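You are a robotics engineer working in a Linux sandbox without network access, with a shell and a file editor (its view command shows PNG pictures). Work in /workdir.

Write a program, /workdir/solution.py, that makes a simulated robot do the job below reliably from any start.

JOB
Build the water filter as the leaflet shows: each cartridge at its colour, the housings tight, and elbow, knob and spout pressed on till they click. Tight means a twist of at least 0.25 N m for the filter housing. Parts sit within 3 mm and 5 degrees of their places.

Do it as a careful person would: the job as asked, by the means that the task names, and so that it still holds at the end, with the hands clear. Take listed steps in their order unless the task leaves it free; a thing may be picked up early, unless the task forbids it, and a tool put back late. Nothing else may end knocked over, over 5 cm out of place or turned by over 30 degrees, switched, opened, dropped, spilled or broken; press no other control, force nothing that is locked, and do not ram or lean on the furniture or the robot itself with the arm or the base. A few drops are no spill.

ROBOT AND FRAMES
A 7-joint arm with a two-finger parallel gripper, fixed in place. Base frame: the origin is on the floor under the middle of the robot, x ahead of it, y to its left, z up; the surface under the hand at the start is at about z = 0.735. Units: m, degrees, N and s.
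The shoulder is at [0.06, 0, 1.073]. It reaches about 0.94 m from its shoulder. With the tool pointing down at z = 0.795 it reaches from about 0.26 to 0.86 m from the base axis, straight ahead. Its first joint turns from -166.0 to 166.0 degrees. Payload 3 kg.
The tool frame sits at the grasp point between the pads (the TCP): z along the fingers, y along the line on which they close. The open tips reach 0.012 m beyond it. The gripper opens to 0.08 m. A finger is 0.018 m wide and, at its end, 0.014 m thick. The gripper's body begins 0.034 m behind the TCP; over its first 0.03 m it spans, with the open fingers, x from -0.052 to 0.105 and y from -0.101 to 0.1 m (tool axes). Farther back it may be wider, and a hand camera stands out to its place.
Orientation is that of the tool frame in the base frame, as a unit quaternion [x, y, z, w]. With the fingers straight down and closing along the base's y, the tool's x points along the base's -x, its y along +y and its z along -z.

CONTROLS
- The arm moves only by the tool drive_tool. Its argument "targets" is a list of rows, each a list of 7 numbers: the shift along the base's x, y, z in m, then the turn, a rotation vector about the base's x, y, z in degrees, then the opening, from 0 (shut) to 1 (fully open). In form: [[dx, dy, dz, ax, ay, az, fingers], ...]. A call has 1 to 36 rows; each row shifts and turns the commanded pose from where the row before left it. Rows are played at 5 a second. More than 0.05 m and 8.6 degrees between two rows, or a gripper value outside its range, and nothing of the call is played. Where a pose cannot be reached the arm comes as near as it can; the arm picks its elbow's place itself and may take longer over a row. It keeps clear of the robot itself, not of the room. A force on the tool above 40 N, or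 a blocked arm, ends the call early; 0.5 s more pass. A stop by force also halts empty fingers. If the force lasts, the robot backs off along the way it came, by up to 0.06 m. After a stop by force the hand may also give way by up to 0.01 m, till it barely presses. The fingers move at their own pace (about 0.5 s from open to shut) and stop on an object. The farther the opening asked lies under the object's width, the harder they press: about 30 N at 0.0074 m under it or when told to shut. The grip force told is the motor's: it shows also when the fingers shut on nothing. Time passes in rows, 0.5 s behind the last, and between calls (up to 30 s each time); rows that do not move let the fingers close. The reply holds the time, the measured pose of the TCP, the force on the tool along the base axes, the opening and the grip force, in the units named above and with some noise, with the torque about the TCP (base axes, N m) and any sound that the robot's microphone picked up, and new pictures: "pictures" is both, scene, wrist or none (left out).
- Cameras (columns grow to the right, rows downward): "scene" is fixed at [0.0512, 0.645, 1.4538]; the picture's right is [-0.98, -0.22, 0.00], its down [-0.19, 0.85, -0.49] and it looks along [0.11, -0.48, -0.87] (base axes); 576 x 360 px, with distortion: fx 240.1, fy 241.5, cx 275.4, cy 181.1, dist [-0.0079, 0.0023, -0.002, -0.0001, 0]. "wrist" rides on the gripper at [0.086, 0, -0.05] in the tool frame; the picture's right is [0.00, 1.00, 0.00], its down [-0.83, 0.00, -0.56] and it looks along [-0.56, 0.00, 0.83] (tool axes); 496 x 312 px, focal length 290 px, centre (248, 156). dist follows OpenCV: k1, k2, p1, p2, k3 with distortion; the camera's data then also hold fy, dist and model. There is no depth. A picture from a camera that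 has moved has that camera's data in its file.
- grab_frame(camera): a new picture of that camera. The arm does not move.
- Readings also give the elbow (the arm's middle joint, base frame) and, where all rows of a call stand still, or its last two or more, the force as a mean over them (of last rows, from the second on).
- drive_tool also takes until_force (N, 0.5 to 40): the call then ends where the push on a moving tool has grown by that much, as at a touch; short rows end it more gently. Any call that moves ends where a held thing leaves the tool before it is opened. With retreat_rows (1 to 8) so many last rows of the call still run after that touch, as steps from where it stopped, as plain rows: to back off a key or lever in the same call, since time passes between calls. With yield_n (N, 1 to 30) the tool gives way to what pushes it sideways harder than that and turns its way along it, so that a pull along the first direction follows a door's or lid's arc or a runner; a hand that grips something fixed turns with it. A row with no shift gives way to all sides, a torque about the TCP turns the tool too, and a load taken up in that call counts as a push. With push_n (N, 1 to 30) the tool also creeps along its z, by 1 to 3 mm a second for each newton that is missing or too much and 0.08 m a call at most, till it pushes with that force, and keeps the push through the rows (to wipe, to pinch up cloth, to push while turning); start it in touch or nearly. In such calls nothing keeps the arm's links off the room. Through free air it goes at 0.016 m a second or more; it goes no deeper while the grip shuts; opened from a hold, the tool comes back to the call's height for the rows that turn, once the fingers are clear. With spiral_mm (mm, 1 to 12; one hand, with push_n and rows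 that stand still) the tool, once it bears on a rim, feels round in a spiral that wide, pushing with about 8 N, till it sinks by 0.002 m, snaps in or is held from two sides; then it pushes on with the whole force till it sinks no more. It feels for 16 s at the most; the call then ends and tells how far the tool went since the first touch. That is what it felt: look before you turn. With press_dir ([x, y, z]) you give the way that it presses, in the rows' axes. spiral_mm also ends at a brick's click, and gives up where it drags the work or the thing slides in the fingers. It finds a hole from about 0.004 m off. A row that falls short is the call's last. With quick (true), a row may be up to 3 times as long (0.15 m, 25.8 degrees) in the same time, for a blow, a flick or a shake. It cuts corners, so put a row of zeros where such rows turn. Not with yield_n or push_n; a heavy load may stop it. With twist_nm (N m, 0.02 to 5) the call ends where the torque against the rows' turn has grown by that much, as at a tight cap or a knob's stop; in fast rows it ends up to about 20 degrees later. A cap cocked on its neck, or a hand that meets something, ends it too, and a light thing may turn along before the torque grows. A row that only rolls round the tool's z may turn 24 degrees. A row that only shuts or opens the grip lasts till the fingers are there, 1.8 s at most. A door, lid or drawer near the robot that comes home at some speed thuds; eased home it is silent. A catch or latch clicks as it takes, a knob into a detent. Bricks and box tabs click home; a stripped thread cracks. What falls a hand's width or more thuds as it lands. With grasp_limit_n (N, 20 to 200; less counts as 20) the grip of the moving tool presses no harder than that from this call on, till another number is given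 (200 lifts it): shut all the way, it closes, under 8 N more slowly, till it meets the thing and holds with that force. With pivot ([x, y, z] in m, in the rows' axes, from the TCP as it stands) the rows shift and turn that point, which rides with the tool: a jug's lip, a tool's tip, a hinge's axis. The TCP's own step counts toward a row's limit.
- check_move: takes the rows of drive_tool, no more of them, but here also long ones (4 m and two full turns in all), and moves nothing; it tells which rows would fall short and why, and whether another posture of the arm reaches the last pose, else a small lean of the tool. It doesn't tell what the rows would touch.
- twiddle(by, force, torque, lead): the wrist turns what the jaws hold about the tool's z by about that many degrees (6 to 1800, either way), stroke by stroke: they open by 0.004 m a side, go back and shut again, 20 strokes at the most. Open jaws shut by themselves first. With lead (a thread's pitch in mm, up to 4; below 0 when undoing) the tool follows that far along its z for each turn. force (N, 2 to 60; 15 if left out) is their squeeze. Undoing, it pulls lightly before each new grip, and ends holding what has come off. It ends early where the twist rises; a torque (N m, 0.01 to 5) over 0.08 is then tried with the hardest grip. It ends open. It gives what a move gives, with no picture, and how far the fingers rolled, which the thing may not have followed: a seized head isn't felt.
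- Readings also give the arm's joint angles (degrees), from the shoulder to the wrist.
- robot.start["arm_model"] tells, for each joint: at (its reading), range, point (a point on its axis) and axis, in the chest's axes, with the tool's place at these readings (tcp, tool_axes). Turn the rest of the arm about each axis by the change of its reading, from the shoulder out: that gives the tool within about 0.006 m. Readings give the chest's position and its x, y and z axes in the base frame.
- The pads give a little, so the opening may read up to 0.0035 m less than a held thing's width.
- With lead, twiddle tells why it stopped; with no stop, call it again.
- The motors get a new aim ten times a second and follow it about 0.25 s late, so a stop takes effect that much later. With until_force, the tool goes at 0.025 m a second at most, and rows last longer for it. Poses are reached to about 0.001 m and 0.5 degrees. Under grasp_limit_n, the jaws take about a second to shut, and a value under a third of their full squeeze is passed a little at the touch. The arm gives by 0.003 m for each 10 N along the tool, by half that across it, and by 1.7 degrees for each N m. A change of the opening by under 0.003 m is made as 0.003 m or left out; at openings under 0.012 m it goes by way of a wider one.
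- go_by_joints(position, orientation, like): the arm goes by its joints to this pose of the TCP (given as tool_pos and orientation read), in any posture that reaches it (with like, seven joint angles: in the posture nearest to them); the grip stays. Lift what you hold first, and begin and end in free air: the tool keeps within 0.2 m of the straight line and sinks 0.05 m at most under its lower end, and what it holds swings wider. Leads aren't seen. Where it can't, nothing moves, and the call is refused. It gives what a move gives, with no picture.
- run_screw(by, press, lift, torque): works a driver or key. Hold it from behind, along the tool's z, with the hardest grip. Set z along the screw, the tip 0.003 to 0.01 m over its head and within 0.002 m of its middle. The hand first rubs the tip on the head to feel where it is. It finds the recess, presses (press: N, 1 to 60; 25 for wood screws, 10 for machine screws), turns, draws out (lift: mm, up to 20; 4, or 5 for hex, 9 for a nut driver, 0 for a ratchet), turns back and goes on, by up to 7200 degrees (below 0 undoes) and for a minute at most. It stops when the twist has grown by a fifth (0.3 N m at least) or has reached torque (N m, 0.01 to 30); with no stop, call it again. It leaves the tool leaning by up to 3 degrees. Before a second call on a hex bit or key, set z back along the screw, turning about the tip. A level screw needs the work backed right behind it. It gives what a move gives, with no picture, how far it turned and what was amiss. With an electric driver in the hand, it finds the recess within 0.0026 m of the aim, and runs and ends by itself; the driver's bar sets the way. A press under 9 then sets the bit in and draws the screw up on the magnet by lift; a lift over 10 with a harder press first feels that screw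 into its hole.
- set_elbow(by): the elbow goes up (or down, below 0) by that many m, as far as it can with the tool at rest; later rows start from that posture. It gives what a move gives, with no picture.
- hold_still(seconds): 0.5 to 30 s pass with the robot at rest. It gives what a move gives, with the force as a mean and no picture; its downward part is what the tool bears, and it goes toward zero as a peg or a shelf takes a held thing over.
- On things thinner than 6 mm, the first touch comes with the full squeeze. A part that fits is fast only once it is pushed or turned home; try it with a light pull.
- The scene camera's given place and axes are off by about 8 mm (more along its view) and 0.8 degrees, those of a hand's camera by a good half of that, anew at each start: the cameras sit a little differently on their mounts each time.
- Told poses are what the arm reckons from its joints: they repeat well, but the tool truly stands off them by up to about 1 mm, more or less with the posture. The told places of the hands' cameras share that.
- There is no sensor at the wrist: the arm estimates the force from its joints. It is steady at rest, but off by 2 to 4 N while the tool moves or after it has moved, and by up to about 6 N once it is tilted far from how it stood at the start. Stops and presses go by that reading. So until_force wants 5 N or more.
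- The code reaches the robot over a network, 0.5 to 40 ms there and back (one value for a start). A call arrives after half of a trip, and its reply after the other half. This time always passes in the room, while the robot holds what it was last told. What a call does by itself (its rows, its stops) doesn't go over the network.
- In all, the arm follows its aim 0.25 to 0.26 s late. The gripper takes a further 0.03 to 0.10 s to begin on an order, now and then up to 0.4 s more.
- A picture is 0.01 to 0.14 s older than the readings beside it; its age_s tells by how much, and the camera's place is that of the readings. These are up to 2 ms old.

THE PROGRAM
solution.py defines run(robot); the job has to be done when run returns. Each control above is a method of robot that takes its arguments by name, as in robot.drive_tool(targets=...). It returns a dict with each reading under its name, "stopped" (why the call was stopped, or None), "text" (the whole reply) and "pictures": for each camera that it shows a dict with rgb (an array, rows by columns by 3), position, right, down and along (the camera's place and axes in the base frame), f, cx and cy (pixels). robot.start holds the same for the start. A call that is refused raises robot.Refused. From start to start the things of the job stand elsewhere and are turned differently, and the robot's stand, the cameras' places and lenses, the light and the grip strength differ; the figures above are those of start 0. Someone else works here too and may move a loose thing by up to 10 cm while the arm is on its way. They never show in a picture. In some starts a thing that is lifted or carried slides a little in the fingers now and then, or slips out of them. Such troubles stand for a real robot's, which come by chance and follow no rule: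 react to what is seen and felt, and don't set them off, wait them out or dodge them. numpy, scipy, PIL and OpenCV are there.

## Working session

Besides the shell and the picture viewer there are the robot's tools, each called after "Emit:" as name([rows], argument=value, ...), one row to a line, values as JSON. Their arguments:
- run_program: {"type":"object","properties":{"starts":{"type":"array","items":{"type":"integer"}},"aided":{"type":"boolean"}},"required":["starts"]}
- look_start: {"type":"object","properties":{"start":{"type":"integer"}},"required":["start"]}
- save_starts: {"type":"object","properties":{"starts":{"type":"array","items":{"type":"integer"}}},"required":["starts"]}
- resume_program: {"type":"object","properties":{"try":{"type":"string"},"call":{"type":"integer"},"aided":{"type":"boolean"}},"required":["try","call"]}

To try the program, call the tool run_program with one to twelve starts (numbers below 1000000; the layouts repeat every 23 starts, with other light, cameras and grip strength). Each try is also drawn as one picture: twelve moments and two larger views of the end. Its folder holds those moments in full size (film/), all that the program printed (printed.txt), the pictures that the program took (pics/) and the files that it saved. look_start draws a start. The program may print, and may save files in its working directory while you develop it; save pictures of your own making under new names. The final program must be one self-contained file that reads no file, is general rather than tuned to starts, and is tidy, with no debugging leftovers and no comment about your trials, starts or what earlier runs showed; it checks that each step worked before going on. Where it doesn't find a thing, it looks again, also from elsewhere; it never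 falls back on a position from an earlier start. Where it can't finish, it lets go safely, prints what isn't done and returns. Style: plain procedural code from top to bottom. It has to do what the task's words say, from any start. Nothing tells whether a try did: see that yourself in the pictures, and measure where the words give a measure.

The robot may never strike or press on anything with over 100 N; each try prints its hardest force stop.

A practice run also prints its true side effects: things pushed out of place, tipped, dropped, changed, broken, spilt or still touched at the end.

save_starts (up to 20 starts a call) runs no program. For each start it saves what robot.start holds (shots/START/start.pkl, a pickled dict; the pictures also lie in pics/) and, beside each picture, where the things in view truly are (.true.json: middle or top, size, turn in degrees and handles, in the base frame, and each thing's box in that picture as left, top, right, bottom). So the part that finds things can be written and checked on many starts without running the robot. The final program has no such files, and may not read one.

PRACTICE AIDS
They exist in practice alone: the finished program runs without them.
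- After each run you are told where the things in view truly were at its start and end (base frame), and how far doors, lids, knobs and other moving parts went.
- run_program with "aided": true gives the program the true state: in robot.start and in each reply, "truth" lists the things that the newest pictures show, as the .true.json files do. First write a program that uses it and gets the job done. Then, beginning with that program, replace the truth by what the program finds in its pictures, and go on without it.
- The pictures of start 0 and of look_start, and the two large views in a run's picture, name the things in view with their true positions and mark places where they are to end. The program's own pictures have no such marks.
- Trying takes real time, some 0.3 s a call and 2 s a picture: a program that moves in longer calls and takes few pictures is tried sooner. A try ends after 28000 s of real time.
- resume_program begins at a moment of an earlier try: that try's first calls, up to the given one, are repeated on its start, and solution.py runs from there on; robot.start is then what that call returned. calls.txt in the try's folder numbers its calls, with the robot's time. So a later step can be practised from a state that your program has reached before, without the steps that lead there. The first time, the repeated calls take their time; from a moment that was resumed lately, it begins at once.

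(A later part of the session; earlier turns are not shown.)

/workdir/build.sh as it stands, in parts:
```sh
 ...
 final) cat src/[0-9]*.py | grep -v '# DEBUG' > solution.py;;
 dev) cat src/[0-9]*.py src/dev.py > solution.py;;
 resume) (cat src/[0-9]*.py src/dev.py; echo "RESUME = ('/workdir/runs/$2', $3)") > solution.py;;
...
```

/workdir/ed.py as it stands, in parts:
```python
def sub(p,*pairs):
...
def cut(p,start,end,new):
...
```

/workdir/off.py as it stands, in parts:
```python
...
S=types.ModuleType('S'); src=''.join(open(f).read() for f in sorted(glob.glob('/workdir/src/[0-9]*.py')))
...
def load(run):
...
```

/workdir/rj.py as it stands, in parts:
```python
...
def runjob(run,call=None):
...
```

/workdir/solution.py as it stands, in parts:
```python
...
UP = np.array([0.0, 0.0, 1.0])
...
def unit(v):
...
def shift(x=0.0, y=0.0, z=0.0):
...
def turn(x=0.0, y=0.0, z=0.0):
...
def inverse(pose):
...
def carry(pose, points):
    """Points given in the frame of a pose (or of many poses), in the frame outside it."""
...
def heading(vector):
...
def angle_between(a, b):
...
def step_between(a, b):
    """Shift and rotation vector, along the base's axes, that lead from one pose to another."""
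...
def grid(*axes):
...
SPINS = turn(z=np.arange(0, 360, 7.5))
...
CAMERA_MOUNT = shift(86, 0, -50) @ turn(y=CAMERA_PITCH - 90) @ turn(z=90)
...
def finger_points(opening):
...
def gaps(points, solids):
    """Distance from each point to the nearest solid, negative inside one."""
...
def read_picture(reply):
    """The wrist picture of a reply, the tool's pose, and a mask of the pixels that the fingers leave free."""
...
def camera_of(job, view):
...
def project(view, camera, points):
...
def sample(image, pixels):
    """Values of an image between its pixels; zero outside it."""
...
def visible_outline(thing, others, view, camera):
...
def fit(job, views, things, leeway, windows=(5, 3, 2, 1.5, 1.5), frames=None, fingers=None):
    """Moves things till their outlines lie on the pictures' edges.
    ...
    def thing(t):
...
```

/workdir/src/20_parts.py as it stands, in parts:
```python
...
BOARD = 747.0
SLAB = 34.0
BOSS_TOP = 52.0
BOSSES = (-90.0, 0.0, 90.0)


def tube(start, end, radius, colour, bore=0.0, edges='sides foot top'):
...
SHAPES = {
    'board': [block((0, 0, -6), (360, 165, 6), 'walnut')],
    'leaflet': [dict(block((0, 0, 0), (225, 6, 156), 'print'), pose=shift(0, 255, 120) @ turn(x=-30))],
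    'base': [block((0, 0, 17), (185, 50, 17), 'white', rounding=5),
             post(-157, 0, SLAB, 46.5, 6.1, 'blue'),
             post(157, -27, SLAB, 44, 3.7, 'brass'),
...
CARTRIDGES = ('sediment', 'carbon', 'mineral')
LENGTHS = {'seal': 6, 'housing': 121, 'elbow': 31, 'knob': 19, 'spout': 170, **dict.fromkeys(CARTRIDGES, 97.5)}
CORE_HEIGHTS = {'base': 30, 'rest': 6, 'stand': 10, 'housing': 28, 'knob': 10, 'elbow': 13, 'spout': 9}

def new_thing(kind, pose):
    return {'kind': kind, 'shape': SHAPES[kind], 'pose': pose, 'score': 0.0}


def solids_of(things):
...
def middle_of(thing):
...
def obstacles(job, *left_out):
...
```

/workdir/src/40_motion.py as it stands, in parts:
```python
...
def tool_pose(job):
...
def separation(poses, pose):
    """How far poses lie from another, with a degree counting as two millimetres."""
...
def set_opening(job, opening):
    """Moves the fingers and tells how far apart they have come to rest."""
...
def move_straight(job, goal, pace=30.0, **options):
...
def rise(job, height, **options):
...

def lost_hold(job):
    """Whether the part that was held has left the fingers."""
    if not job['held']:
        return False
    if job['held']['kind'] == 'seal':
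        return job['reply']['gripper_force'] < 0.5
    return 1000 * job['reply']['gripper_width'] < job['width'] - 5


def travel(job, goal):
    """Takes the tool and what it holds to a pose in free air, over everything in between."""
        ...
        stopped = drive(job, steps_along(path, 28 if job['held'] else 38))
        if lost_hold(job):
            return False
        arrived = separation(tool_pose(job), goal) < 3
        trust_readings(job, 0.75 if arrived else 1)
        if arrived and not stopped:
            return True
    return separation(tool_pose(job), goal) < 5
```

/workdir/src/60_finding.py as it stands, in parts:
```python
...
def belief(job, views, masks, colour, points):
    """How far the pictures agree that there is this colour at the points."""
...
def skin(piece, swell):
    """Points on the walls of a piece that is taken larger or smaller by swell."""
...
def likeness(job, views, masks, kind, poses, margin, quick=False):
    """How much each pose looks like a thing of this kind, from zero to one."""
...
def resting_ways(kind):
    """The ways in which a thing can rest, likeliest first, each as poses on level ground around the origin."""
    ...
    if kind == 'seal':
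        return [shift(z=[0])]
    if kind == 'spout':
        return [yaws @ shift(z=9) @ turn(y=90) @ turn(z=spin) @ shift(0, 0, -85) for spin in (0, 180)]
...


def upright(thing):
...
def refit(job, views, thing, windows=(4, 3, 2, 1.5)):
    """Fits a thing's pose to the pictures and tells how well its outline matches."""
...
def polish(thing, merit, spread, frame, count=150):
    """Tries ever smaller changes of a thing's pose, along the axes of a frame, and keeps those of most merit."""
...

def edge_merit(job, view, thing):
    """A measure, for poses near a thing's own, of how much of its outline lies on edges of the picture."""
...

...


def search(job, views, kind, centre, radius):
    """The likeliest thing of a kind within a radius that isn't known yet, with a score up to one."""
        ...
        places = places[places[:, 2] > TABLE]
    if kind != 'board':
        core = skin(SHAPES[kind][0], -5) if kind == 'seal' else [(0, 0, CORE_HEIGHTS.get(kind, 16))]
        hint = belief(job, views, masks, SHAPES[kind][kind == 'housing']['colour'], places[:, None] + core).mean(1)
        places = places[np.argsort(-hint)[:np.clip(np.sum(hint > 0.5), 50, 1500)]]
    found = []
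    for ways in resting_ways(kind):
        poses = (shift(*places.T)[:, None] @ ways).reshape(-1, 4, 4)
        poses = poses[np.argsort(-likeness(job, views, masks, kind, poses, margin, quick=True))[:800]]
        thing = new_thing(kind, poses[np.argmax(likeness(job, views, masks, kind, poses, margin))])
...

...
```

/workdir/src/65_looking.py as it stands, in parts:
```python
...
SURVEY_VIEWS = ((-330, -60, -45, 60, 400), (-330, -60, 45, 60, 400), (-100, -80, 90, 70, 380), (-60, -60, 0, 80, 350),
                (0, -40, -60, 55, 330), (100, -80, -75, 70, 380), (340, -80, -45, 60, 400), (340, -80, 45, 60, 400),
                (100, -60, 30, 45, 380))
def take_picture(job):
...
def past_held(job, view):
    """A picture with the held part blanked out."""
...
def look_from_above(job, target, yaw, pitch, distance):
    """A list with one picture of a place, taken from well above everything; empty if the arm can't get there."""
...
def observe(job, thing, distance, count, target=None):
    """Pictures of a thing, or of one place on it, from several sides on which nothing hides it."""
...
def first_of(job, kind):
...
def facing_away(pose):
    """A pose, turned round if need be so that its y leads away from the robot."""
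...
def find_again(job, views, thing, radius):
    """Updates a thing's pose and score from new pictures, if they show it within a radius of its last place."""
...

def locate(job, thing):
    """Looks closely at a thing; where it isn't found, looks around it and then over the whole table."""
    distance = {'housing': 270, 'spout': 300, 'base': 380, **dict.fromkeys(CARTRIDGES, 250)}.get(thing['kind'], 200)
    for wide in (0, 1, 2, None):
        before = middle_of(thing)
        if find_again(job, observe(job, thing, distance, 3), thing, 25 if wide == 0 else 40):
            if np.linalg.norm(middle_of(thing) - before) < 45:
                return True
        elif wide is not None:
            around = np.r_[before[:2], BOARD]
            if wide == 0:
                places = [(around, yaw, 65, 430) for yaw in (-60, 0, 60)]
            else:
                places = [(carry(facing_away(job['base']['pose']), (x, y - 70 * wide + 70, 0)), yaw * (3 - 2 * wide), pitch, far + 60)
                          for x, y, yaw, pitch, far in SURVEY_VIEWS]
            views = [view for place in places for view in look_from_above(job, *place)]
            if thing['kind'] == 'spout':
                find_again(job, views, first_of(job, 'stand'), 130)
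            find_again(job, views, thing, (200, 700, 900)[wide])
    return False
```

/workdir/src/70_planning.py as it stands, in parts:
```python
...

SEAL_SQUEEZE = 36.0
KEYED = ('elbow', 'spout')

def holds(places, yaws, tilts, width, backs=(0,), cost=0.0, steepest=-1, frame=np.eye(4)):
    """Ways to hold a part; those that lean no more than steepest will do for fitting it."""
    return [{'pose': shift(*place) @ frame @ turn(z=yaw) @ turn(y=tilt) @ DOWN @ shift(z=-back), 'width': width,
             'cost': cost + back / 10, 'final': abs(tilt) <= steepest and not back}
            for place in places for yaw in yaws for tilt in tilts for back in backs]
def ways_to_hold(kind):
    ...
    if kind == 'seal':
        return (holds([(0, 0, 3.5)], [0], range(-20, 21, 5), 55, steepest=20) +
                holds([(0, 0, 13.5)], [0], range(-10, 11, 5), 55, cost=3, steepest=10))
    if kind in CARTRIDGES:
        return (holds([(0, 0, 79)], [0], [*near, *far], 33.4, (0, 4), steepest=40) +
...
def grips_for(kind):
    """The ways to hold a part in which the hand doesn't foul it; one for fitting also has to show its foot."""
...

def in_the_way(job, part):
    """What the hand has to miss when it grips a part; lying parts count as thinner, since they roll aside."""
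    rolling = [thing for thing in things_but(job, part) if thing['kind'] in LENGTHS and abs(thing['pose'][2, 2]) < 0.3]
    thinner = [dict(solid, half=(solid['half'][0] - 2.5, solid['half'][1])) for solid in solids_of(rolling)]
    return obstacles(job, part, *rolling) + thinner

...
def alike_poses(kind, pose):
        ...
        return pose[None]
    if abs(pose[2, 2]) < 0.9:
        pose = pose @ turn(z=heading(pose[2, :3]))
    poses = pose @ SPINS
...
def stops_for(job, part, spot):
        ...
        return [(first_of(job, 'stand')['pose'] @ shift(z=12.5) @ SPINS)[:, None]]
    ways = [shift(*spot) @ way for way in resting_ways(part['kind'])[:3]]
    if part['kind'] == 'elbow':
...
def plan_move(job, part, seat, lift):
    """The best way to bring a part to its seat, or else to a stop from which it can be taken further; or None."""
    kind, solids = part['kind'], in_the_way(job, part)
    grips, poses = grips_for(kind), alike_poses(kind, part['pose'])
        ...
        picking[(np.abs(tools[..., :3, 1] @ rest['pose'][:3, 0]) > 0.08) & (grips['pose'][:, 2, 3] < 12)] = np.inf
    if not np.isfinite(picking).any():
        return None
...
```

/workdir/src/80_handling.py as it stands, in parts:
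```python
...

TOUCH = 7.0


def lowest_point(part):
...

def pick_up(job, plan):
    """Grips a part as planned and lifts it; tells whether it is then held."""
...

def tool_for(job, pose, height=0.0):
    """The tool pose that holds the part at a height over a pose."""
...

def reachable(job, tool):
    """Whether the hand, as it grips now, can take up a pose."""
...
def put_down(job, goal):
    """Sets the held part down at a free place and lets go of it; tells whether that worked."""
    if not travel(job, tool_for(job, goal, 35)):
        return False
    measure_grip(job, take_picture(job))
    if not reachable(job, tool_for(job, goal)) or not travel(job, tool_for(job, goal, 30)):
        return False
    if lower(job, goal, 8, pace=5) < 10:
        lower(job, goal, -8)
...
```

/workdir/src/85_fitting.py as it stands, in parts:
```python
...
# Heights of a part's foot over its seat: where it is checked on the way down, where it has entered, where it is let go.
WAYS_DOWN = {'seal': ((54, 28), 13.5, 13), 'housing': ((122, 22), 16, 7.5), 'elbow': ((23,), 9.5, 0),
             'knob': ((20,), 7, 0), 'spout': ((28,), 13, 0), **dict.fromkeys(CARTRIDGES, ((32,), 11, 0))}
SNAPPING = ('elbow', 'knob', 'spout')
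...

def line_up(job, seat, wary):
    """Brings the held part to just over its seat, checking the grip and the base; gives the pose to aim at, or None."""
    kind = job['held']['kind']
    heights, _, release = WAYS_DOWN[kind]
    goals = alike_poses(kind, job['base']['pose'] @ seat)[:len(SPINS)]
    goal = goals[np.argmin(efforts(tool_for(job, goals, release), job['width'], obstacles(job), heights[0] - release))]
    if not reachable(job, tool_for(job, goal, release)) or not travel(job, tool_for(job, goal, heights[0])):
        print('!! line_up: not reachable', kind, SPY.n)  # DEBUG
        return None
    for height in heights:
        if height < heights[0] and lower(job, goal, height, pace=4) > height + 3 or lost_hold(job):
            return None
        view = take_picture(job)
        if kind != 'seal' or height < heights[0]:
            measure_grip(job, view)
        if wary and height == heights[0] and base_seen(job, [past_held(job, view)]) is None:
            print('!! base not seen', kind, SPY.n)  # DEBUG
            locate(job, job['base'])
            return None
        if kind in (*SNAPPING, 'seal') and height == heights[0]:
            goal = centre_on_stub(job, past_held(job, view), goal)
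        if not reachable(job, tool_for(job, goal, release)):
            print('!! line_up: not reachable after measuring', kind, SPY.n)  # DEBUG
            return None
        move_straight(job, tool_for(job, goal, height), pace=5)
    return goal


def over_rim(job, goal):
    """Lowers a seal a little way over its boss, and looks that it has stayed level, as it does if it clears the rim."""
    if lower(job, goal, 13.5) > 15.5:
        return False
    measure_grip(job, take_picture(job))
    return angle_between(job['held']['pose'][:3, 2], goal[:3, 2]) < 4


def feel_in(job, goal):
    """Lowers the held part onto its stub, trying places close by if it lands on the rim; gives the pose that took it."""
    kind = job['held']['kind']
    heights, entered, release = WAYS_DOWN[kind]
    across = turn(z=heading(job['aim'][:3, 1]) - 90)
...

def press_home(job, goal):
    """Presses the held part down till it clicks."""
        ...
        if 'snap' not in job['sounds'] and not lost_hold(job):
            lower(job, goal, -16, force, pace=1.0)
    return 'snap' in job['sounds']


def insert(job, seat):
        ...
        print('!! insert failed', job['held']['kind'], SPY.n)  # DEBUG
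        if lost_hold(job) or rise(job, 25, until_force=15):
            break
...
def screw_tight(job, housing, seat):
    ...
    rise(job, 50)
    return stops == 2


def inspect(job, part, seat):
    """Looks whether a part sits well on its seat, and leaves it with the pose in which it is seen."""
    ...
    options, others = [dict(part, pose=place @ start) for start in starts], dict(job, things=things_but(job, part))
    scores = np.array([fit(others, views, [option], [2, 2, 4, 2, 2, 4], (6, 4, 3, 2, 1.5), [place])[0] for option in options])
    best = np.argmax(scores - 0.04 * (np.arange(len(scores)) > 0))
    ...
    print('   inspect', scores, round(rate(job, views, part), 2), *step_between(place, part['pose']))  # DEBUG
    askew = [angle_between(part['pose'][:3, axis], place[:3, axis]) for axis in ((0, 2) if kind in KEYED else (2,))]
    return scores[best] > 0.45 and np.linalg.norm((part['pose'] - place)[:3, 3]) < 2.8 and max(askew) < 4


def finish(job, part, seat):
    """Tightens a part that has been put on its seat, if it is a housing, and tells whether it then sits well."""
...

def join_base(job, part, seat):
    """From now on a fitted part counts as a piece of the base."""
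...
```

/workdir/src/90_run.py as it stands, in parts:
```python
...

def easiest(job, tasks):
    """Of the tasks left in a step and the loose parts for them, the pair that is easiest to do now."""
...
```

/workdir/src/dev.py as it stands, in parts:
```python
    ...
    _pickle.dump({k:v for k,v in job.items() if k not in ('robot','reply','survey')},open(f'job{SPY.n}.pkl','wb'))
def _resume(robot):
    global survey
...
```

View /workdir/v/a.png

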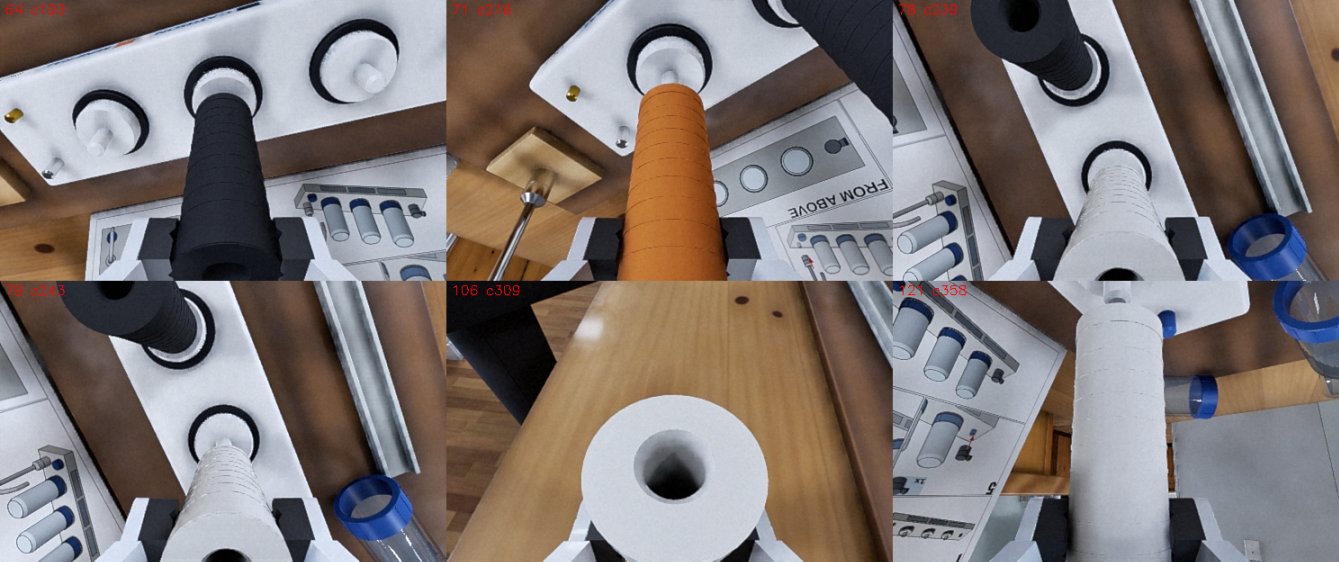

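```bash
cd /workdir && rm -rf src_bak3 && cp -r src src_bak3 && python3 - <<'E'
from ed import *
# ---- motion
cut('src/40_motion.py','def lost_hold','def travel','''def lost_hold(job):
    """Whether the part that was held has left the fingers."""
    return bool(job['held']) and 1000 * job['reply']['gripper_width'] < 0.35 * job['width']


''')
sub('src/40_motion.py',("""        if lost_hold(job):
            return False
        arrived""","""        if lost_hold(job):
            return False
        if 'force' in (stopped or ''):
            print('!! travel: bumped', SPY.n, stopped[:70])  # DEBUG
            rise(job, 25, until_force=15)
            return False
        arrived"""))
# ---- finding
sub('src/60_finding.py',("""        return [shift(z=[0])]
""","""        leaning = yaws[::2, None] @ turn(y=[-12, -21, -35, -50, -65, -80]) @ shift(SHAPES[kind][0]['half'][0])
        return [shift(z=[0]), shift(z=[BOSS_TOP - SLAB]), leaning.reshape(-1, 4, 4)]
"""))
cut('src/60_finding.py','def edge_merit','def search(','''def edge_merit(job, views, thing):
    """A measure, for poses near a held thing's own, of how much of its outline lies on edges in all the pictures."""
    view, camera = views[-1], camera_of(job, views[-1])
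    points, runs = visible_outline(thing, [], view, camera)
    normals = unit(project(view, camera, points + 0.1 * runs) - project(view, camera, points))[:, ::-1] * [1, -1]
    points = carry(inverse(thing['pose']), points)
    smooth = [cv2.GaussianBlur(other['rgb'], (0, 0), 1.5) for other in views]
    slopes = [[cv2.Sobel(rgb, cv2.CV_32F, 1 - k, k) / 8 * view['free'][..., None] for k in (0, 1)] for rgb in smooth]

    def merit(poses):
        pixels = project(view, camera, carry(poses, points))
        across = [sum(sample(slope[k], pixels) * normals[:, k, None] for k in (0, 1)) for slope in slopes]
        return np.tanh(np.linalg.norm(across, axis=-1).min(0) / 0.05).sum(1) / max(len(points), 20)
    return merit


''')
sub('src/60_finding.py',("""    if kind != 'board':
        core = skin(SHAPES[kind][0], -5) if kind == 'seal' else [(0, 0, CORE_HEIGHTS.get(kind, 16))]
        hint = belief(job, views, masks, SHAPES[kind][kind == 'housing']['colour'], places[:, None] + core).mean(1)
        places = places[np.argsort(-hint)[:np.clip(np.sum(hint > 0.5), 50, 1500)]]
    found = []
    for ways in resting_ways(kind):
        poses = (shift(*places.T)[:, None] @ ways).reshape(-1, 4, 4)
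""","""    found = []
    for ways in resting_ways(kind):
        poses = (shift(*promising(job, views, masks, kind, ways, places).T)[:, None] @ ways).reshape(-1, 4, 4)
"""),("def search(job, views, kind, centre, radius):",'''def promising(job, views, masks, kind, ways, places):
    """Those of the places at which the pictures show a thing's colour."""
    if kind == 'board':
        return places
    flat_ring = kind == 'seal' and len(ways) == 1
    core = carry(ways[0], skin(SHAPES[kind][0], -5)) if flat_ring else [(0, 0, CORE_HEIGHTS.get(kind, 16))]
    hint = belief(job, views, masks, SHAPES[kind][kind == 'housing']['colour'], places[:, None] + core).mean(1)
    return places[np.argsort(-hint)[:np.clip(np.sum(hint > 0.5), 50, 1500)]]


def search(job, views, kind, centre, radius):'''))
sub('src/20_parts.py',("'elbow': 13, 'spout': 9}","'elbow': 13, 'spout': 9, 'seal': 3}"))
# ---- looking
cut('src/65_looking.py','def locate',None,'''def locate(job, thing):
    """Looks closely at a thing; where it isn't found, looks around it and then over the whole table."""
    distance = {'housing': 270, 'spout': 300, 'base': 380, **dict.fromkeys(CARTRIDGES, 250)}.get(thing['kind'], 200)
    support = {'seal': 'rest', 'spout': 'stand'}.get(thing['kind'])
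    for wide in (0, 1, 2, None):
        before, views = middle_of(thing), observe(job, thing, distance, 3)
        if find_again(job, views, thing, 35 if wide == 0 else 45):
            if support:
                refit(job, views, first_of(job, support))
            if np.linalg.norm(middle_of(thing) - before) < 45:
                return True
        elif wide is not None:
            around = np.r_[before[:2], BOARD]
            if wide == 0:
                places = [(around, yaw, 65, 430) for yaw in (-60, 0, 60)]
            else:
                places = [(carry(facing_away(job['base']['pose']), (x, y - 70 * wide + 70, 0)), yaw * (3 - 2 * wide), pitch, far + 60)
                          for x, y, yaw, pitch, far in SURVEY_VIEWS]
            views = [view for place in places for view in look_from_above(job, *place)]
            if support:
                find_again(job, views, first_of(job, support), 130)
            find_again(job, views, thing, (220, 700, 900)[wide])
    return False
''')
# ---- planning
sub('src/70_planning.py',("SEAL_SQUEEZE = 36.0\n",""),
("abs(tilt) <= steepest and not back}","abs(tilt) <= steepest}"),
("""        return (holds([(0, 0, 3.5)], [0], range(-20, 21, 5), 55, steepest=20) +
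                holds([(0, 0, 13.5)], [0], range(-10, 11, 5), 55, cost=3, steepest=10))
""","""        return [grip for back in (1, 6, 10) for grip in holds([(0, 0, 3)], [0], range(-80, 81, 5), 55, [back], back / 4, 25)]
"""),
('''def in_the_way(job, part):
    """What the hand has to miss when it grips a part; lying parts count as thinner, since they roll aside."""
''','''def on_rest(job, part):
    """Whether a part is a seal that lies flat on the rails of its rest."""
    return part['kind'] == 'seal' and upright(part) and gaps(middle_of(part), solids_of([first_of(job, 'rest')])) < 6


def in_the_way(job, part):
    """What the hand has to miss when it grips a part; lying parts count as thinner, since they roll aside."""
'''),
("    return obstacles(job, part, *rolling) + thinner","    return obstacles(job, part, *rolling, on_rest(job, part) and first_of(job, 'rest')) + thinner"),
("    if abs(pose[2, 2]) < 0.9:\n","    if abs(pose[2, 2]) < 0.998:\n"),
("for way in resting_ways(part['kind'])[:3]]","for way in resting_ways(part['kind'])[:1 if part['kind'] == 'seal' else 3]]"))
cut('src/70_planning.py',"    kind, solids = part['kind'], in_the_way","    if not np.isfinite(picking)","""    kind, solids, rest = part['kind'], in_the_way(job, part), first_of(job, 'rest')['pose']
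    pose = shift(*part['pose'][:3, 3]) @ turn(z=heading(rest[:3, 0])) if on_rest(job, part) else part['pose']
    grips, poses = grips_for(kind), alike_poses(kind, pose)
    tools, widths, final = poses[:, None] @ grips['pose'], grips['width'], grips['final']
    picking = efforts(tools, widths, solids, 40) + grips['cost']
    if on_rest(job, part):
        fingers = carry(inverse(rest) @ tools, finger_points(widths[0]))
        picking[((np.abs(fingers[..., 1]) > RAIL_GAP / 2) & (fingers[..., 2] < RAIL_TOP)).any(-1)] = np.inf
    for miss in part['misses']:
        picking += 2 * (separation(tools.reshape(-1, 4, 4), miss) < 12).reshape(picking.shape)
""")
sub('src/20_parts.py',("BOSSES = (-90.0, 0.0, 90.0)\n","BOSSES = (-90.0, 0.0, 90.0)\nRAIL_GAP, RAIL_TOP = 23.5, 12.0\n"),
("'pose': pose, 'score': 0.0}","'pose': pose, 'score': 0.0, 'misses': [], 'failures': 0, 'fast': False}"))
# ---- handling
cut('src/80_handling.py','def pick_up','def tool_for','''def round_a_post(job, part):
    """Whether a part is a seal that hangs round one of the base's posts."""
    x, y, z = carry(inverse(job['base']['pose']), middle_of(part))
    return part['kind'] == 'seal' and np.hypot(np.abs(x - np.array(BOSSES)).min(), y) < 19 and z < BOSS_TOP + 20


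def pick_up(job, plan):
    """Grips a part as planned and lifts it; tells whether it is then held."""
    part, tool, width = plan['part'], plan['tool'], plan['width']
    set_opening(job, opening_for(job, part, tool, width))
    above = raised(tool, standoff(job, part, tool))
    if travel(job, above) and not still_there(job, part):
        return False
    part['misses'].append(tool)
    if separation(tool_pose(job), above) > 5:
        print('!! pick_up: not reached', part['kind'], SPY.n)  # DEBUG
        return False
    move_straight(job, tool, pace=4, until_force=TOUCH)
    short = carry(inverse(tool_pose(job)), tool[:3, 3])
    if np.linalg.norm(short) > 2.5:
        print('!! pick_up: touched early', part['kind'], SPY.n, short, job['reply']['contact_force'])  # DEBUG
        move_straight(job, above, pace=12)
        return False
    set_opening(job, width + 1)
    reached, least = set_opening(job, 0), 0.4 * width if part['kind'] == 'seal' else width - 5
    print('   gripped', round(reached, 1), job['reply']['gripper_force'])  # DEBUG
    lift = (plan['pose'][:3, 2] if part['kind'] == 'spout' else UP) * (11 if round_a_post(job, part) else 32)
    job.update(held=part, grip=shift(short[0], 0, short[2]) @ inverse(tool) @ plan['pose'], width=width)
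    if not least < reached < width + 4 or move_straight(job, shift(*lift) @ job['aim'], 8, until_force=15):
        print('!! pick_up: bad grip', part['kind'], SPY.n, reached, job['reply']['stopped'])  # DEBUG
        let_go(job)
        return False
    part.update(misses=[], fast=False)
    return not lost_hold(job)


def measure_grip(job, views):
    """Takes from pictures how the held part really sits between the fingers; it may have slid or swung."""
    part, tool = job['held'], views[-1]['tool']
    views, supple = [dict(view, tool=tool) for view in views], part['kind'] == 'seal'
    part['pose'] = before = tool @ job['grip']
    edges = edge_merit(job, views, part)

    def merit(poses):
        colours = likeness(job, views, [view['free'] for view in views], part['kind'], poses, 2)
        sunk = np.maximum(before[2, 3] - poses[:, 2, 3], 0)
        change = np.minimum((0.004 if supple else 0.012) * separation(shift(z=sunk) @ poses, before), 0.25)
        return edges(poses) + 0.5 * colours - 0.003 * sunk - change
    sink, swing = grid(np.arange(0, 25, 1.5), np.arange(-60, 61, 3))
    poses = shift(z=-sink) @ tool @ turn(y=swing) @ job['grip']
    slid = dict(part, pose=poses[np.argmax(merit(poses))])
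    polish(slid, merit, [2.5, 0.2, 2.5, 2 * supple, 5 if supple else 2, 0], tool, 300)
    gain = np.diff(merit(np.array([before, slid['pose']])))[0]
    if gain > (0.3 if part['kind'] in ('knob', 'elbow') else 0.06):
        part['pose'] = slid['pose']
    leeway = [1.5, 0.3, 1.5, 2, 4, 0.1] if supple else [0.4, 0.15, 0.6, 0.2, 0.4, 0.2]
    found = fit(job, views, [part], leeway, (2.5, 2, 1.5), [tool])[0]
    print('   measure_grip', round(found, 2), 'gain', round(gain, 2), *step_between(inverse(tool) @ before, inverse(tool) @ part['pose']), _held_err(job, views))  # DEBUG
    job['grip'] = inverse(tool) @ part['pose']


''')
sub('src/80_handling.py',("""def reachable(job, tool):""",'''def sink_and_look(job, goal, height):
    """Lowers the held part to a height over a pose; gives two pictures of it, before different backgrounds."""
    views = []
    for level in (height + PEEK, height):
        if job['held']['pose'][2, 3] - goal[2, 3] > level + 2:
            lower(job, goal, level, pace=5)
        views.append(take_picture(job))
    return views


def reachable(job, tool):'''),("TOUCH = 7.0\n","TOUCH = 7.0\nPEEK = 10.0\n"),
("""    if not travel(job, tool_for(job, goal, 35)):
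        return False
    measure_grip(job, take_picture(job))
    if not reachable(job, tool_for(job, goal)) or not travel(job, tool_for(job, goal, 30)):
        return False
""","""    if not travel(job, tool_for(job, goal, 45 + PEEK)):
        return False
    views = sink_and_look(job, goal, 45)
    if lost_hold(job):
        return False
    if job['held']['kind'] != 'seal':
        measure_grip(job, views)
    if not reachable(job, tool_for(job, goal)) or move_straight(job, tool_for(job, goal, 40), pace=10):
        return False
"""))
# ---- fitting
sub('src/85_fitting.py',("""WAYS_DOWN = {'seal': ((54, 28), 13.5, 13), 'housing': ((122, 22), 16, 7.5), 'elbow': ((23,), 9.5, 0),
             'knob': ((20,), 7, 0), 'spout': ((28,), 13, 0), **dict.fromkeys(CARTRIDGES, ((32,), 11, 0))}""",
"""WAYS_DOWN = {'seal': ((54, 24), 13.5, 13), 'housing': ((124, 22), 16, 7.5), 'elbow': ((23,), 9.5, 0),
             'knob': ((20,), 7, 0), 'spout': ((28,), 13, 0), **dict.fromkeys(CARTRIDGES, ((34,), 11, 0))}"""))
cut('src/85_fitting.py','def line_up','def press_home','''def line_up(job, seat, wary):
    """Brings the held part to just over its seat, checking the grip and the base; gives the pose to aim at, or None."""
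    part, kind = job['held'], job['held']['kind']
    heights, _, release = WAYS_DOWN[kind]
    goals = alike_poses(kind, job['base']['pose'] @ seat)[:len(SPINS)]
    goal = goals[np.argmin(efforts(tool_for(job, goals, release), job['width'], obstacles(job), heights[0] - release))]
    threaded = round_a_post(job, part) and np.linalg.norm((part['pose'] - goal)[:2, 3]) < 30
    if not reachable(job, tool_for(job, goal, release)) or not travel(job, tool_for(job, goal, heights[int(threaded)] + PEEK)):
        print('!! line_up: not got there', kind, SPY.n)  # DEBUG
        return None
    for height in heights[int(threaded):]:
        views = sink_and_look(job, goal, height)
        if lost_hold(job):
            return None
        if kind != 'seal' or height < heights[0]:
            measure_grip(job, views)
        if wary and height == heights[0] and base_seen(job, [past_held(job, view) for view in views]) is None:
            print('!! base not seen', kind, SPY.n)  # DEBUG
            locate(job, job['base'])
            return None
        if kind in (*SNAPPING, 'seal') and height == heights[0]:
            goal = centre_on_stub(job, past_held(job, views[-1]), goal)
        if not reachable(job, tool_for(job, goal, release)):
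            print('!! line_up: not reachable after measuring', kind, SPY.n)  # DEBUG
            return None
        if part['pose'][2, 3] - goal[2, 3] < height - 4:
            rise(job, height - (part['pose'] - goal)[2, 3])
        move_straight(job, tool_for(job, goal, height), pace=5)
    return goal


def over_rim(job, goal):
    """Lowers a seal a little way over its boss, and looks that it has stayed level, as it does if it clears the rim."""
    stopped_at = lower(job, goal, 13.5)
    measure_grip(job, [take_picture(job)])
    return stopped_at < 15.5 and angle_between(job['held']['pose'][:3, 2], goal[:3, 2]) < 4


def feel_in(job, goal):
    """Lowers the held part onto its stub, trying places close by if it lands on the rim; gives the pose that took it."""
    kind = job['held']['kind']
    heights, entered, release = WAYS_DOWN[kind]
    across = turn(z=heading(job['aim'][:3, 1]) - 90)
    for number, offset in enumerate(FEELERS):
        trial = shift(*carry(across, (*offset, 0))) @ goal
        if number:
            rise(job, max(heights[-1] - 2 - (job['held']['pose'] - goal)[2, 3], 4))
            move_straight(job, tool_for(job, trial, heights[-1] - 2))
        if (kind != 'seal' or over_rim(job, trial)) and lower(job, trial, release - 7) < entered:
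            return None if lost_hold(job) else trial
        if lost_hold(job):
            break
    return None


''')
sub('src/85_fitting.py',("""            lower(job, goal, -16, force, pace=1.0)
    return 'snap' in job['sounds']""","""            lower(job, goal, -16, force, pace=1.0)
    job['held']['fast'] = 'snap' in job['sounds']
    return job['held']['fast']"""),
("        if lost_hold(job) or rise(job, 25, until_force=15):","        if lost_hold(job) or rise(job, 8 if round_a_post(job, job['held']) else 25, until_force=15):"),
("    return stops == 2\n","    housing['fast'] = stops == 2\n    return housing['fast']\n"),
("def inspect(job, part, seat):",'''def sits_on(part, place, highest=3.0):
    """Whether a part stands at a place, square and turned the right way, and no higher over it than highest."""
    pose = min(alike_poses(part['kind'], part['pose']), key=lambda pose: np.abs(pose - place).sum())
    x, y, z = carry(inverse(place), pose[:3, 3])
    askew = [angle_between(pose[:3, axis], place[:3, axis]) for axis in ((0, 2) if part['kind'] in KEYED else (2,))]
    return np.hypot(x, y) < 2.8 and -6 < z < highest and max(askew) < 4.5


def inspect(job, part, seat):'''),
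("[option], [2, 2, 4, 2, 2, 4],","[option], [0.7, 0.7, 3, 1.5, 1.5, 4],"),
("""    askew = [angle_between(part['pose'][:3, axis], place[:3, axis]) for axis in ((0, 2) if kind in KEYED else (2,))]
    return scores[best] > 0.45 and np.linalg.norm((part['pose'] - place)[:3, 3]) < 2.8 and max(askew) < 4
""","""    return scores[best] > 0.45 and sits_on(part, place)
"""))
cut('src/85_fitting.py','def finish','def join_base','')
cut('src/90_run.py','def easiest',None,'''def task_for(job, tasks, part):
    """The first of the tasks for a part's kind, unless the part already stands over the seat of another."""
    place = carry(inverse(job['base']['pose']), middle_of(part))[:2]
    return min((task for task in tasks if task[0] == part['kind']), key=lambda task: np.hypot(*(place - task[1:])) > 19)


def easiest(job, tasks):
    """Of the loose parts for some tasks, the one that is easiest to fit now."""
    def trouble(part):
        task = task_for(job, tasks, part)
        plan, way = plan_task(job, task, part), carry(job['base']['pose'], (*task[1:], 0)) - middle_of(part)
        return (plan['cost'] if plan else 100) + np.linalg.norm(way) / 100 + 50 * part['failures']
    return min((thing for thing in job['things'] if any(thing['kind'] == task[0] for task in tasks)), key=trouble)


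def bring(job, plan, seat):
    """Carries out a plan, which leaves the hand empty; tells whether the part is then on its seat."""
    arrived = False
    if pick_up(job, plan):
        if plan['direct']:
            arrived = insert(job, seat)
        else:
            put_down(job, plan['goal'])
    if arrived:
        let_go(job)
    elif job['held']:
        put_aside(job)
    return arrived


def install(job, tasks, part):
    """Finds a part, takes it to a seat by way of any stops that it needs, and checks it there; gives the task done."""
    kind = part['kind']
    for _ in range(8):
        if not locate(job, part):
            break
        task = task_for(job, tasks, part)
        seat = seat_of(task)
        if sits_on(part, job['base']['pose'] @ seat) and (part['fast'] or kind not in (*SNAPPING, 'housing')):
            return task
        if kind != 'housing' or not sits_on(part, job['base']['pose'] @ seat, 12):
            plan = plan_task(job, task, part)
            show_plan(job, task, part, plan)  # DEBUG
            if plan is None:
                break
            if not bring(job, plan, seat):
                continue
        firm = kind != 'housing' or screw_tight(job, part, seat)
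        if inspect(job, part, seat) and firm:
            return task
        print('!! not well', kind, SPY.n, firm)  # DEBUG
    return None


def build(job):
    """Does the steps in their order, and strikes each task off when it is done."""
    if not survey(job):
        return
    for tasks in job['steps']:
        failures = 0
        while tasks and failures < 4:
            part = easiest(job, tasks)
            task = install(job, tasks, part)
            if task:
                join_base(job, part, seat_of(task))
                tasks.remove(task)
            else:
                part['failures'] += 1
                failures += 1
        if tasks:
            return


def run(robot):
    job = {'robot': robot, 'reply': robot.start, 'opening': 80.0, 'held': None, 'sounds': '', 'mount': CAMERA_MOUNT,
           'things': [], 'steps': [list(step) for step in STEPS]}
    job['aim'] = home = tool_pose(job)
    try:
        build(job)
    except robot.Refused as refusal:
        print('The robot refused a move:', refusal)
        if job['held']:
            put_aside(job)
    set_opening(job, 80)
    travel(job, home)
    left = [task[0] for tasks in job['steps'] for task in tasks]
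    print('Not done: ' + ', '.join(left) if left else 'The water filter is built.')
''')
cut('src/dev.py','def _resume',None,'''_HELD = []
def _held_err(job, views):
    part, tool = job['held'], views[-1]['tool']
    T = [t for t in SPY.log[-1]['truth'] if _KIND.get(t['name']) == part['kind'] and np.linalg.norm(np.array(t['centre']) * 1000 - tool[:3, 3]) < 110]
    _HELD.append(dict(kind=part['kind'], grip=job['grip'], n=len(views), pic=len(SPY.log) - 1, call=SPY.n)); _pickle.dump(_HELD, open('held.pkl', 'wb'))
    if not T: return ''
    c = carry(part['pose'], _MID[part['kind']]); t = min(T, key=lambda t: np.linalg.norm(np.array(t['centre']) * 1000 - c))
    return f"ERR {(c - np.array(t['centre']) * 1000).round(1)} tilt {angle_between(part['pose'][:3, 2], UP):.0f}/{t['tilt']}"
def _resume(robot):
    global survey
    folder, call = RESUME; SPY.n = call
    state = _pickle.load(open(f'{folder}/job{call}.pkl', 'rb'))
    views = [read_picture(dict(l, gripper_width=l['width'])) for l in _pickle.load(open(state.get('source', folder) + '/log.pkl', 'rb'))[:12]]
    def survey(job):
        job.update(state, survey=views, source=state.get('source', folder)); return True
    _run(robot)
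''')
E
./build.sh dev && python3 -m pyflakes solution.py 2>&1 | head; cat t_plan.py t_find.py | head -70
```

```text
python3.13: No module named pyflakes
from off import *
import sys
ST=[('seal',(x,0,47),40) for x in S.BOSSES]+[(k,(x,0,52),32) for k,x in zip(S.CARTRIDGES,S.BOSSES)]+[('housing',(x,0,49),113) for x in S.BOSSES]+[('elbow',(-157,0,34),25),('knob',(157,-27,34),22),('spout',(157,24,34),30)]
def go(run):
    V=load(run); T=pickle.load(open(run+'/things.pkl','rb'))
    for t in T: t['shape']=S.SHAPES[t['kind']]
    job=dict(things=T,held=None,mount=np.load(run+'/mount2.npy'),survey=V,base=T[0]); S.measure_light(job,V)
    out=[]; t0=time.time(); done=[]
    todo=list(ST)
    while todo:
      for kind,p,rise in todo:
        seat=job['base']['pose']@S.shift(*p)
        c=[t for t in T if t['kind']==kind and not any(t is d for d in done)]
        plans=[(S.plan_move(job,t,seat,rise),t) for t in c]
        ok=[q for q in plans if q[0]]
        if ok or kind not in S.CARTRIDGES or sum(t[0] in S.CARTRIDGES for t in todo)==1: break
      todo.remove((kind,p,rise))
      if 1:
        part=min(ok,key=lambda q:q[0]['cost'])[1] if ok else c[0]
        o=kind[:3]
        for n in range(5):
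            pl=S.plan_move(job,part,seat,rise) if n else [q[0] for q in plans if q[1] is part][0]
            if not pl: o+=' FAIL'; break
            g=S.inverse(pl['pose'])@pl['tool']; th=np.degrees(np.arctan2(-g[2,0]*-1,-g[2,2]))
            o+=f" c{pl['cost']:.1f}(t{th:.0f},h{g[2,3]:.0f}"+(f",y{S.heading(g[:3,1])-90:.0f}" if kind in S.KEYED else '')+')'
            if pl['direct']: break
            part['pose']=pl['goal']
            if .9<part['pose'][2,2]<.99: part['pose']=S.shift(*part['pose'][:3,3]-[0,0,2.7])@S.turn(z=S.heading(part['pose'][:3,0])); o+='r'
            o+='>S' if S.upright(part) else '>L'
        part['pose']=seat@S.shift(z={'seal':-13,'housing':-9}.get(kind,0)); done.append(part); out.append(o)
    print(run[-7:],' | '.join(out),round(time.time()-t0),flush=True)
for run in SURV:
    if len(sys.argv)>1 and run.split('start')[1] not in sys.argv[1:]: continue
    go(run)
from off import *
import sys
def err(th,T):
    c=centre(th); t=min([t for t in T if t['kind']==th['kind']],key=lambda t:np.linalg.norm(centre(t)-c)); return c-centre(t),t
def go(run):
    V=load(run); T=true_things(V); job={'mount':S.CAMERA_MOUNT,'things':[]}; t0=time.time()
    S.measure_light(job,V[:3]); base=S.search(job,V[:3],'base',np.array([500,100,0]),700)
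    e,t=err(base,T); out=[f"{run[-7:]} w{job['warmth']:.2f} coarse {base['score']:.2f} {e} {S.wrap(S.heading(base['pose'][:,0])-S.heading(t['pose'][:,0])):.1f}"]
    S.measure_light(job,V); base=S.search(job,V,'base',base['pose'][:3,3],50); job['things'].append(base)
    fingers=dict(V[0],rgb=np.median([v['rgb'] for v in V],0).astype(np.float32))
    q=S.fit(job,V,[base],[10,10,5,.02,.02,3],(12,9,7,5,3,2,1.5),fingers=fingers)
    out.append(f"base {q[0]:.2f} {err(base,T)[0]}")
    c=base['pose'][:3,3]
    for kind in ('board','stand','rest','seal','seal','seal','housing','housing','housing','carbon','mineral','sediment','knob','elbow','spout'):
        if kind=='spout': th=S.search_spout(job,V,[t for t in job['things'] if t['kind']=='stand'][0])
        else: th=S.search(job,V,kind,c,130 if kind=='board' else 620)
        job['things'].append(th)
        if kind=='board':
            if S.carry(S.inverse(th['pose']),S.SHOULDER)[1]>0: th['pose']=th['pose']@S.turn(z=180)
            job['things'].append(S.new_thing('leaflet',th['pose']))
        e,t=err(th,T); bad=np.linalg.norm(e)>3.5 or th['score']<.3 or abs(abs(th['pose'][2,2])-abs(t['pose'][2,2]))>.1
        out.append(f"{'**' if bad else ''}{kind[:3]} {th['score']:.2f} {np.linalg.norm(e):.1f}"+(f" {e}" if bad else '')+(f" y{S.wrap(S.heading(th['pose'][:,0])-S.heading(t['pose'][:,0])):.1f}" if kind in('elbow','spout') and th['pose'][2,2]>.9 else '')+(f" {th['pose'][2,:3]}" if kind=='elbow' and th['pose'][2,2]<.9 else ''))
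    th=[t for t in job['things'] if t['kind'] in ('base','seal','knob')+S.CARTRIDGES and S.upright(t)]
    S.fit(job,V,th,[4,4,.3,.01,.01,3],(3,2,1.5),fingers=fingers); E=np.array([err(t,T)[0] for t in th]); out.append(f'joint {E.mean(0)} {E.std(0)}')
    ghosts=[S.search(job,V,k,c,620)['score'] for k in ('housing','sediment','elbow','seal')] if 'g' in sys.argv else []
    print('|'.join(out),np.array(ghosts),round(time.time()-t0),flush=True)
    pickle.dump(job['things'],open(run+'/things.pkl','wb')); np.save(run+'/mount2.npy',job['mount'])
    return job,V
if __name__=='__main__':
    for run in SURV:
        if len(sys.argv)>2 and run.split('start')[1] not in sys.argv[1:]: continue
        job,V=go(run)
    mont([overlay(job,V[k],job['things']) for k in (2,3,9,11)],2,'v/a.png')
```

```bash
cd /workdir && (python3 t_find.py 2>&1 | awk -F'|' '{s=$1; for(i=2;i<=NF;i++) if($i ~ /\*\*|^sea/) s=s"|"$i; print substr(s,1,7) substr(s,index(s,"|")) "|" $NF}' | cut -c1-200) & 
cd /workdir && cat > t3.py <<'E'
from rj import *
V,at=runjob('022_start0')
for call,ks,rad in ((107,(16,17,18),35),(107,(19,20,21),220),(107,(22,23,24),45),(107,(46,47,48),45),(235,(67,68,69),35),(235,(70,71,72),220),(235,(73,74,75),45)):
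    job=at(call); job['held']=None
    T=[t for k in ks for t in V[k]['log']['truth'] if t['name']=='housing seal' and t['centre'][2] in (0.769,0.797)]
    if not T: print('none',ks); continue
    t=T[-1]; c=np.array(t['centre'])*1000
    part=min([p for p in job['things'] if p['kind']=='seal'],key=lambda p:np.linalg.norm(S.middle_of(p)-c))
    o=dict(job,things=S.things_but(job,part)); t0=time.time()
    th=S.search(o,[V[k] for k in ks],'seal',c+[15,10,0],rad)
    print(ks,round(th['score'],2),S.middle_of(th)-c,np.degrees(np.arccos(th['pose'][2,2])).round(),t['tilt'],round(time.time()-t0,1))
    part.update(pose=th['pose'],misses=[]); pl=S.plan_task(job,('seal',0,0),part)
    if pl: g=S.inverse(pl['pose'])@pl['tool']; print('   plan',round(pl['cost'],1),np.degrees(np.arctan2(g[2,0],-g[2,2])).round(),g[:3,3],pl['direct'])
E
python3 t3.py; wait
```

```text
TracebaTraceback (most recent call last):|Traceback (most recent call last):
  File   File "/workdir/t_find.py", line 32, in <module>|  File "/workdir/t_find.py", line 32, in <module>
    job    job,V=go(run)|    job,V=go(run)
                 ~~^^^^^|          ~~^^^^^
  File   File "/workdir/t_find.py", line 7, in go|  File "/workdir/t_find.py", line 7, in go
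    S.m    S.measure_light(job,V[:3]); base=S.search(job,V[:3],'base',np.array([500,100,0]),700)|    S.measure_light(job,V[:3]); base=S.search(job,V[:3],'base',np.array([500,100,0]),700)
                                            ~~~~~~~~^^^^^^^^^^^^^^^^^^^^^^^^^^^^^^^^^^^^^^^^^^^^|                                     ~~~~~~~~^^^^^^^^^^^^^^^^^^^^^^^^^^^^^^^^^^^^^^^^^^^^
  File   File "/workdir/v/cat.py", line 794, in search|  File "/workdir/v/cat.py", line 794, in search
    mas    masks = [unexplained(job, view, things_but(job, job['held'])) for view in views]|    masks = [unexplained(job, view, things_but(job, job['held'])) for view in views]
                                                           ~~~^^^^^^^^|                                                    ~~~^^^^^^^^
KeyErroKeyError: 'held'|KeyError: 'held'
(16, 17, 18) 0.16 [  1.64   9.44 -18.91] 0.0 45 0.2
(19, 20, 21) 0.49 [-0.49 -0.94  0.88] 35.0 45 0.3
(22, 23, 24) 0.71 [0.   0.08 0.44] 45.0 45 0.2
(46, 47, 48) 0.62 [-0.24  0.04  0.45] 45.0 45 0.2
(67, 68, 69) 0.7 [ 0.05 -0.71 -0.48] 27.0 27 0.3
   plan 3.0 -25.0 [-0.42  0.    3.91] True
(70, 71, 72) 0.64 [ 0.33 -0.8  -0.87] 28.0 27 0.3
   plan 3.3 -25.0 [-0.42  0.    3.91] True
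(73, 74, 75) 0.71 [ 0.11 -0.68 -0.36] 27.0 27 0.2
   plan 3.0 -25.0 [-0.42  0.    3.91] True
```

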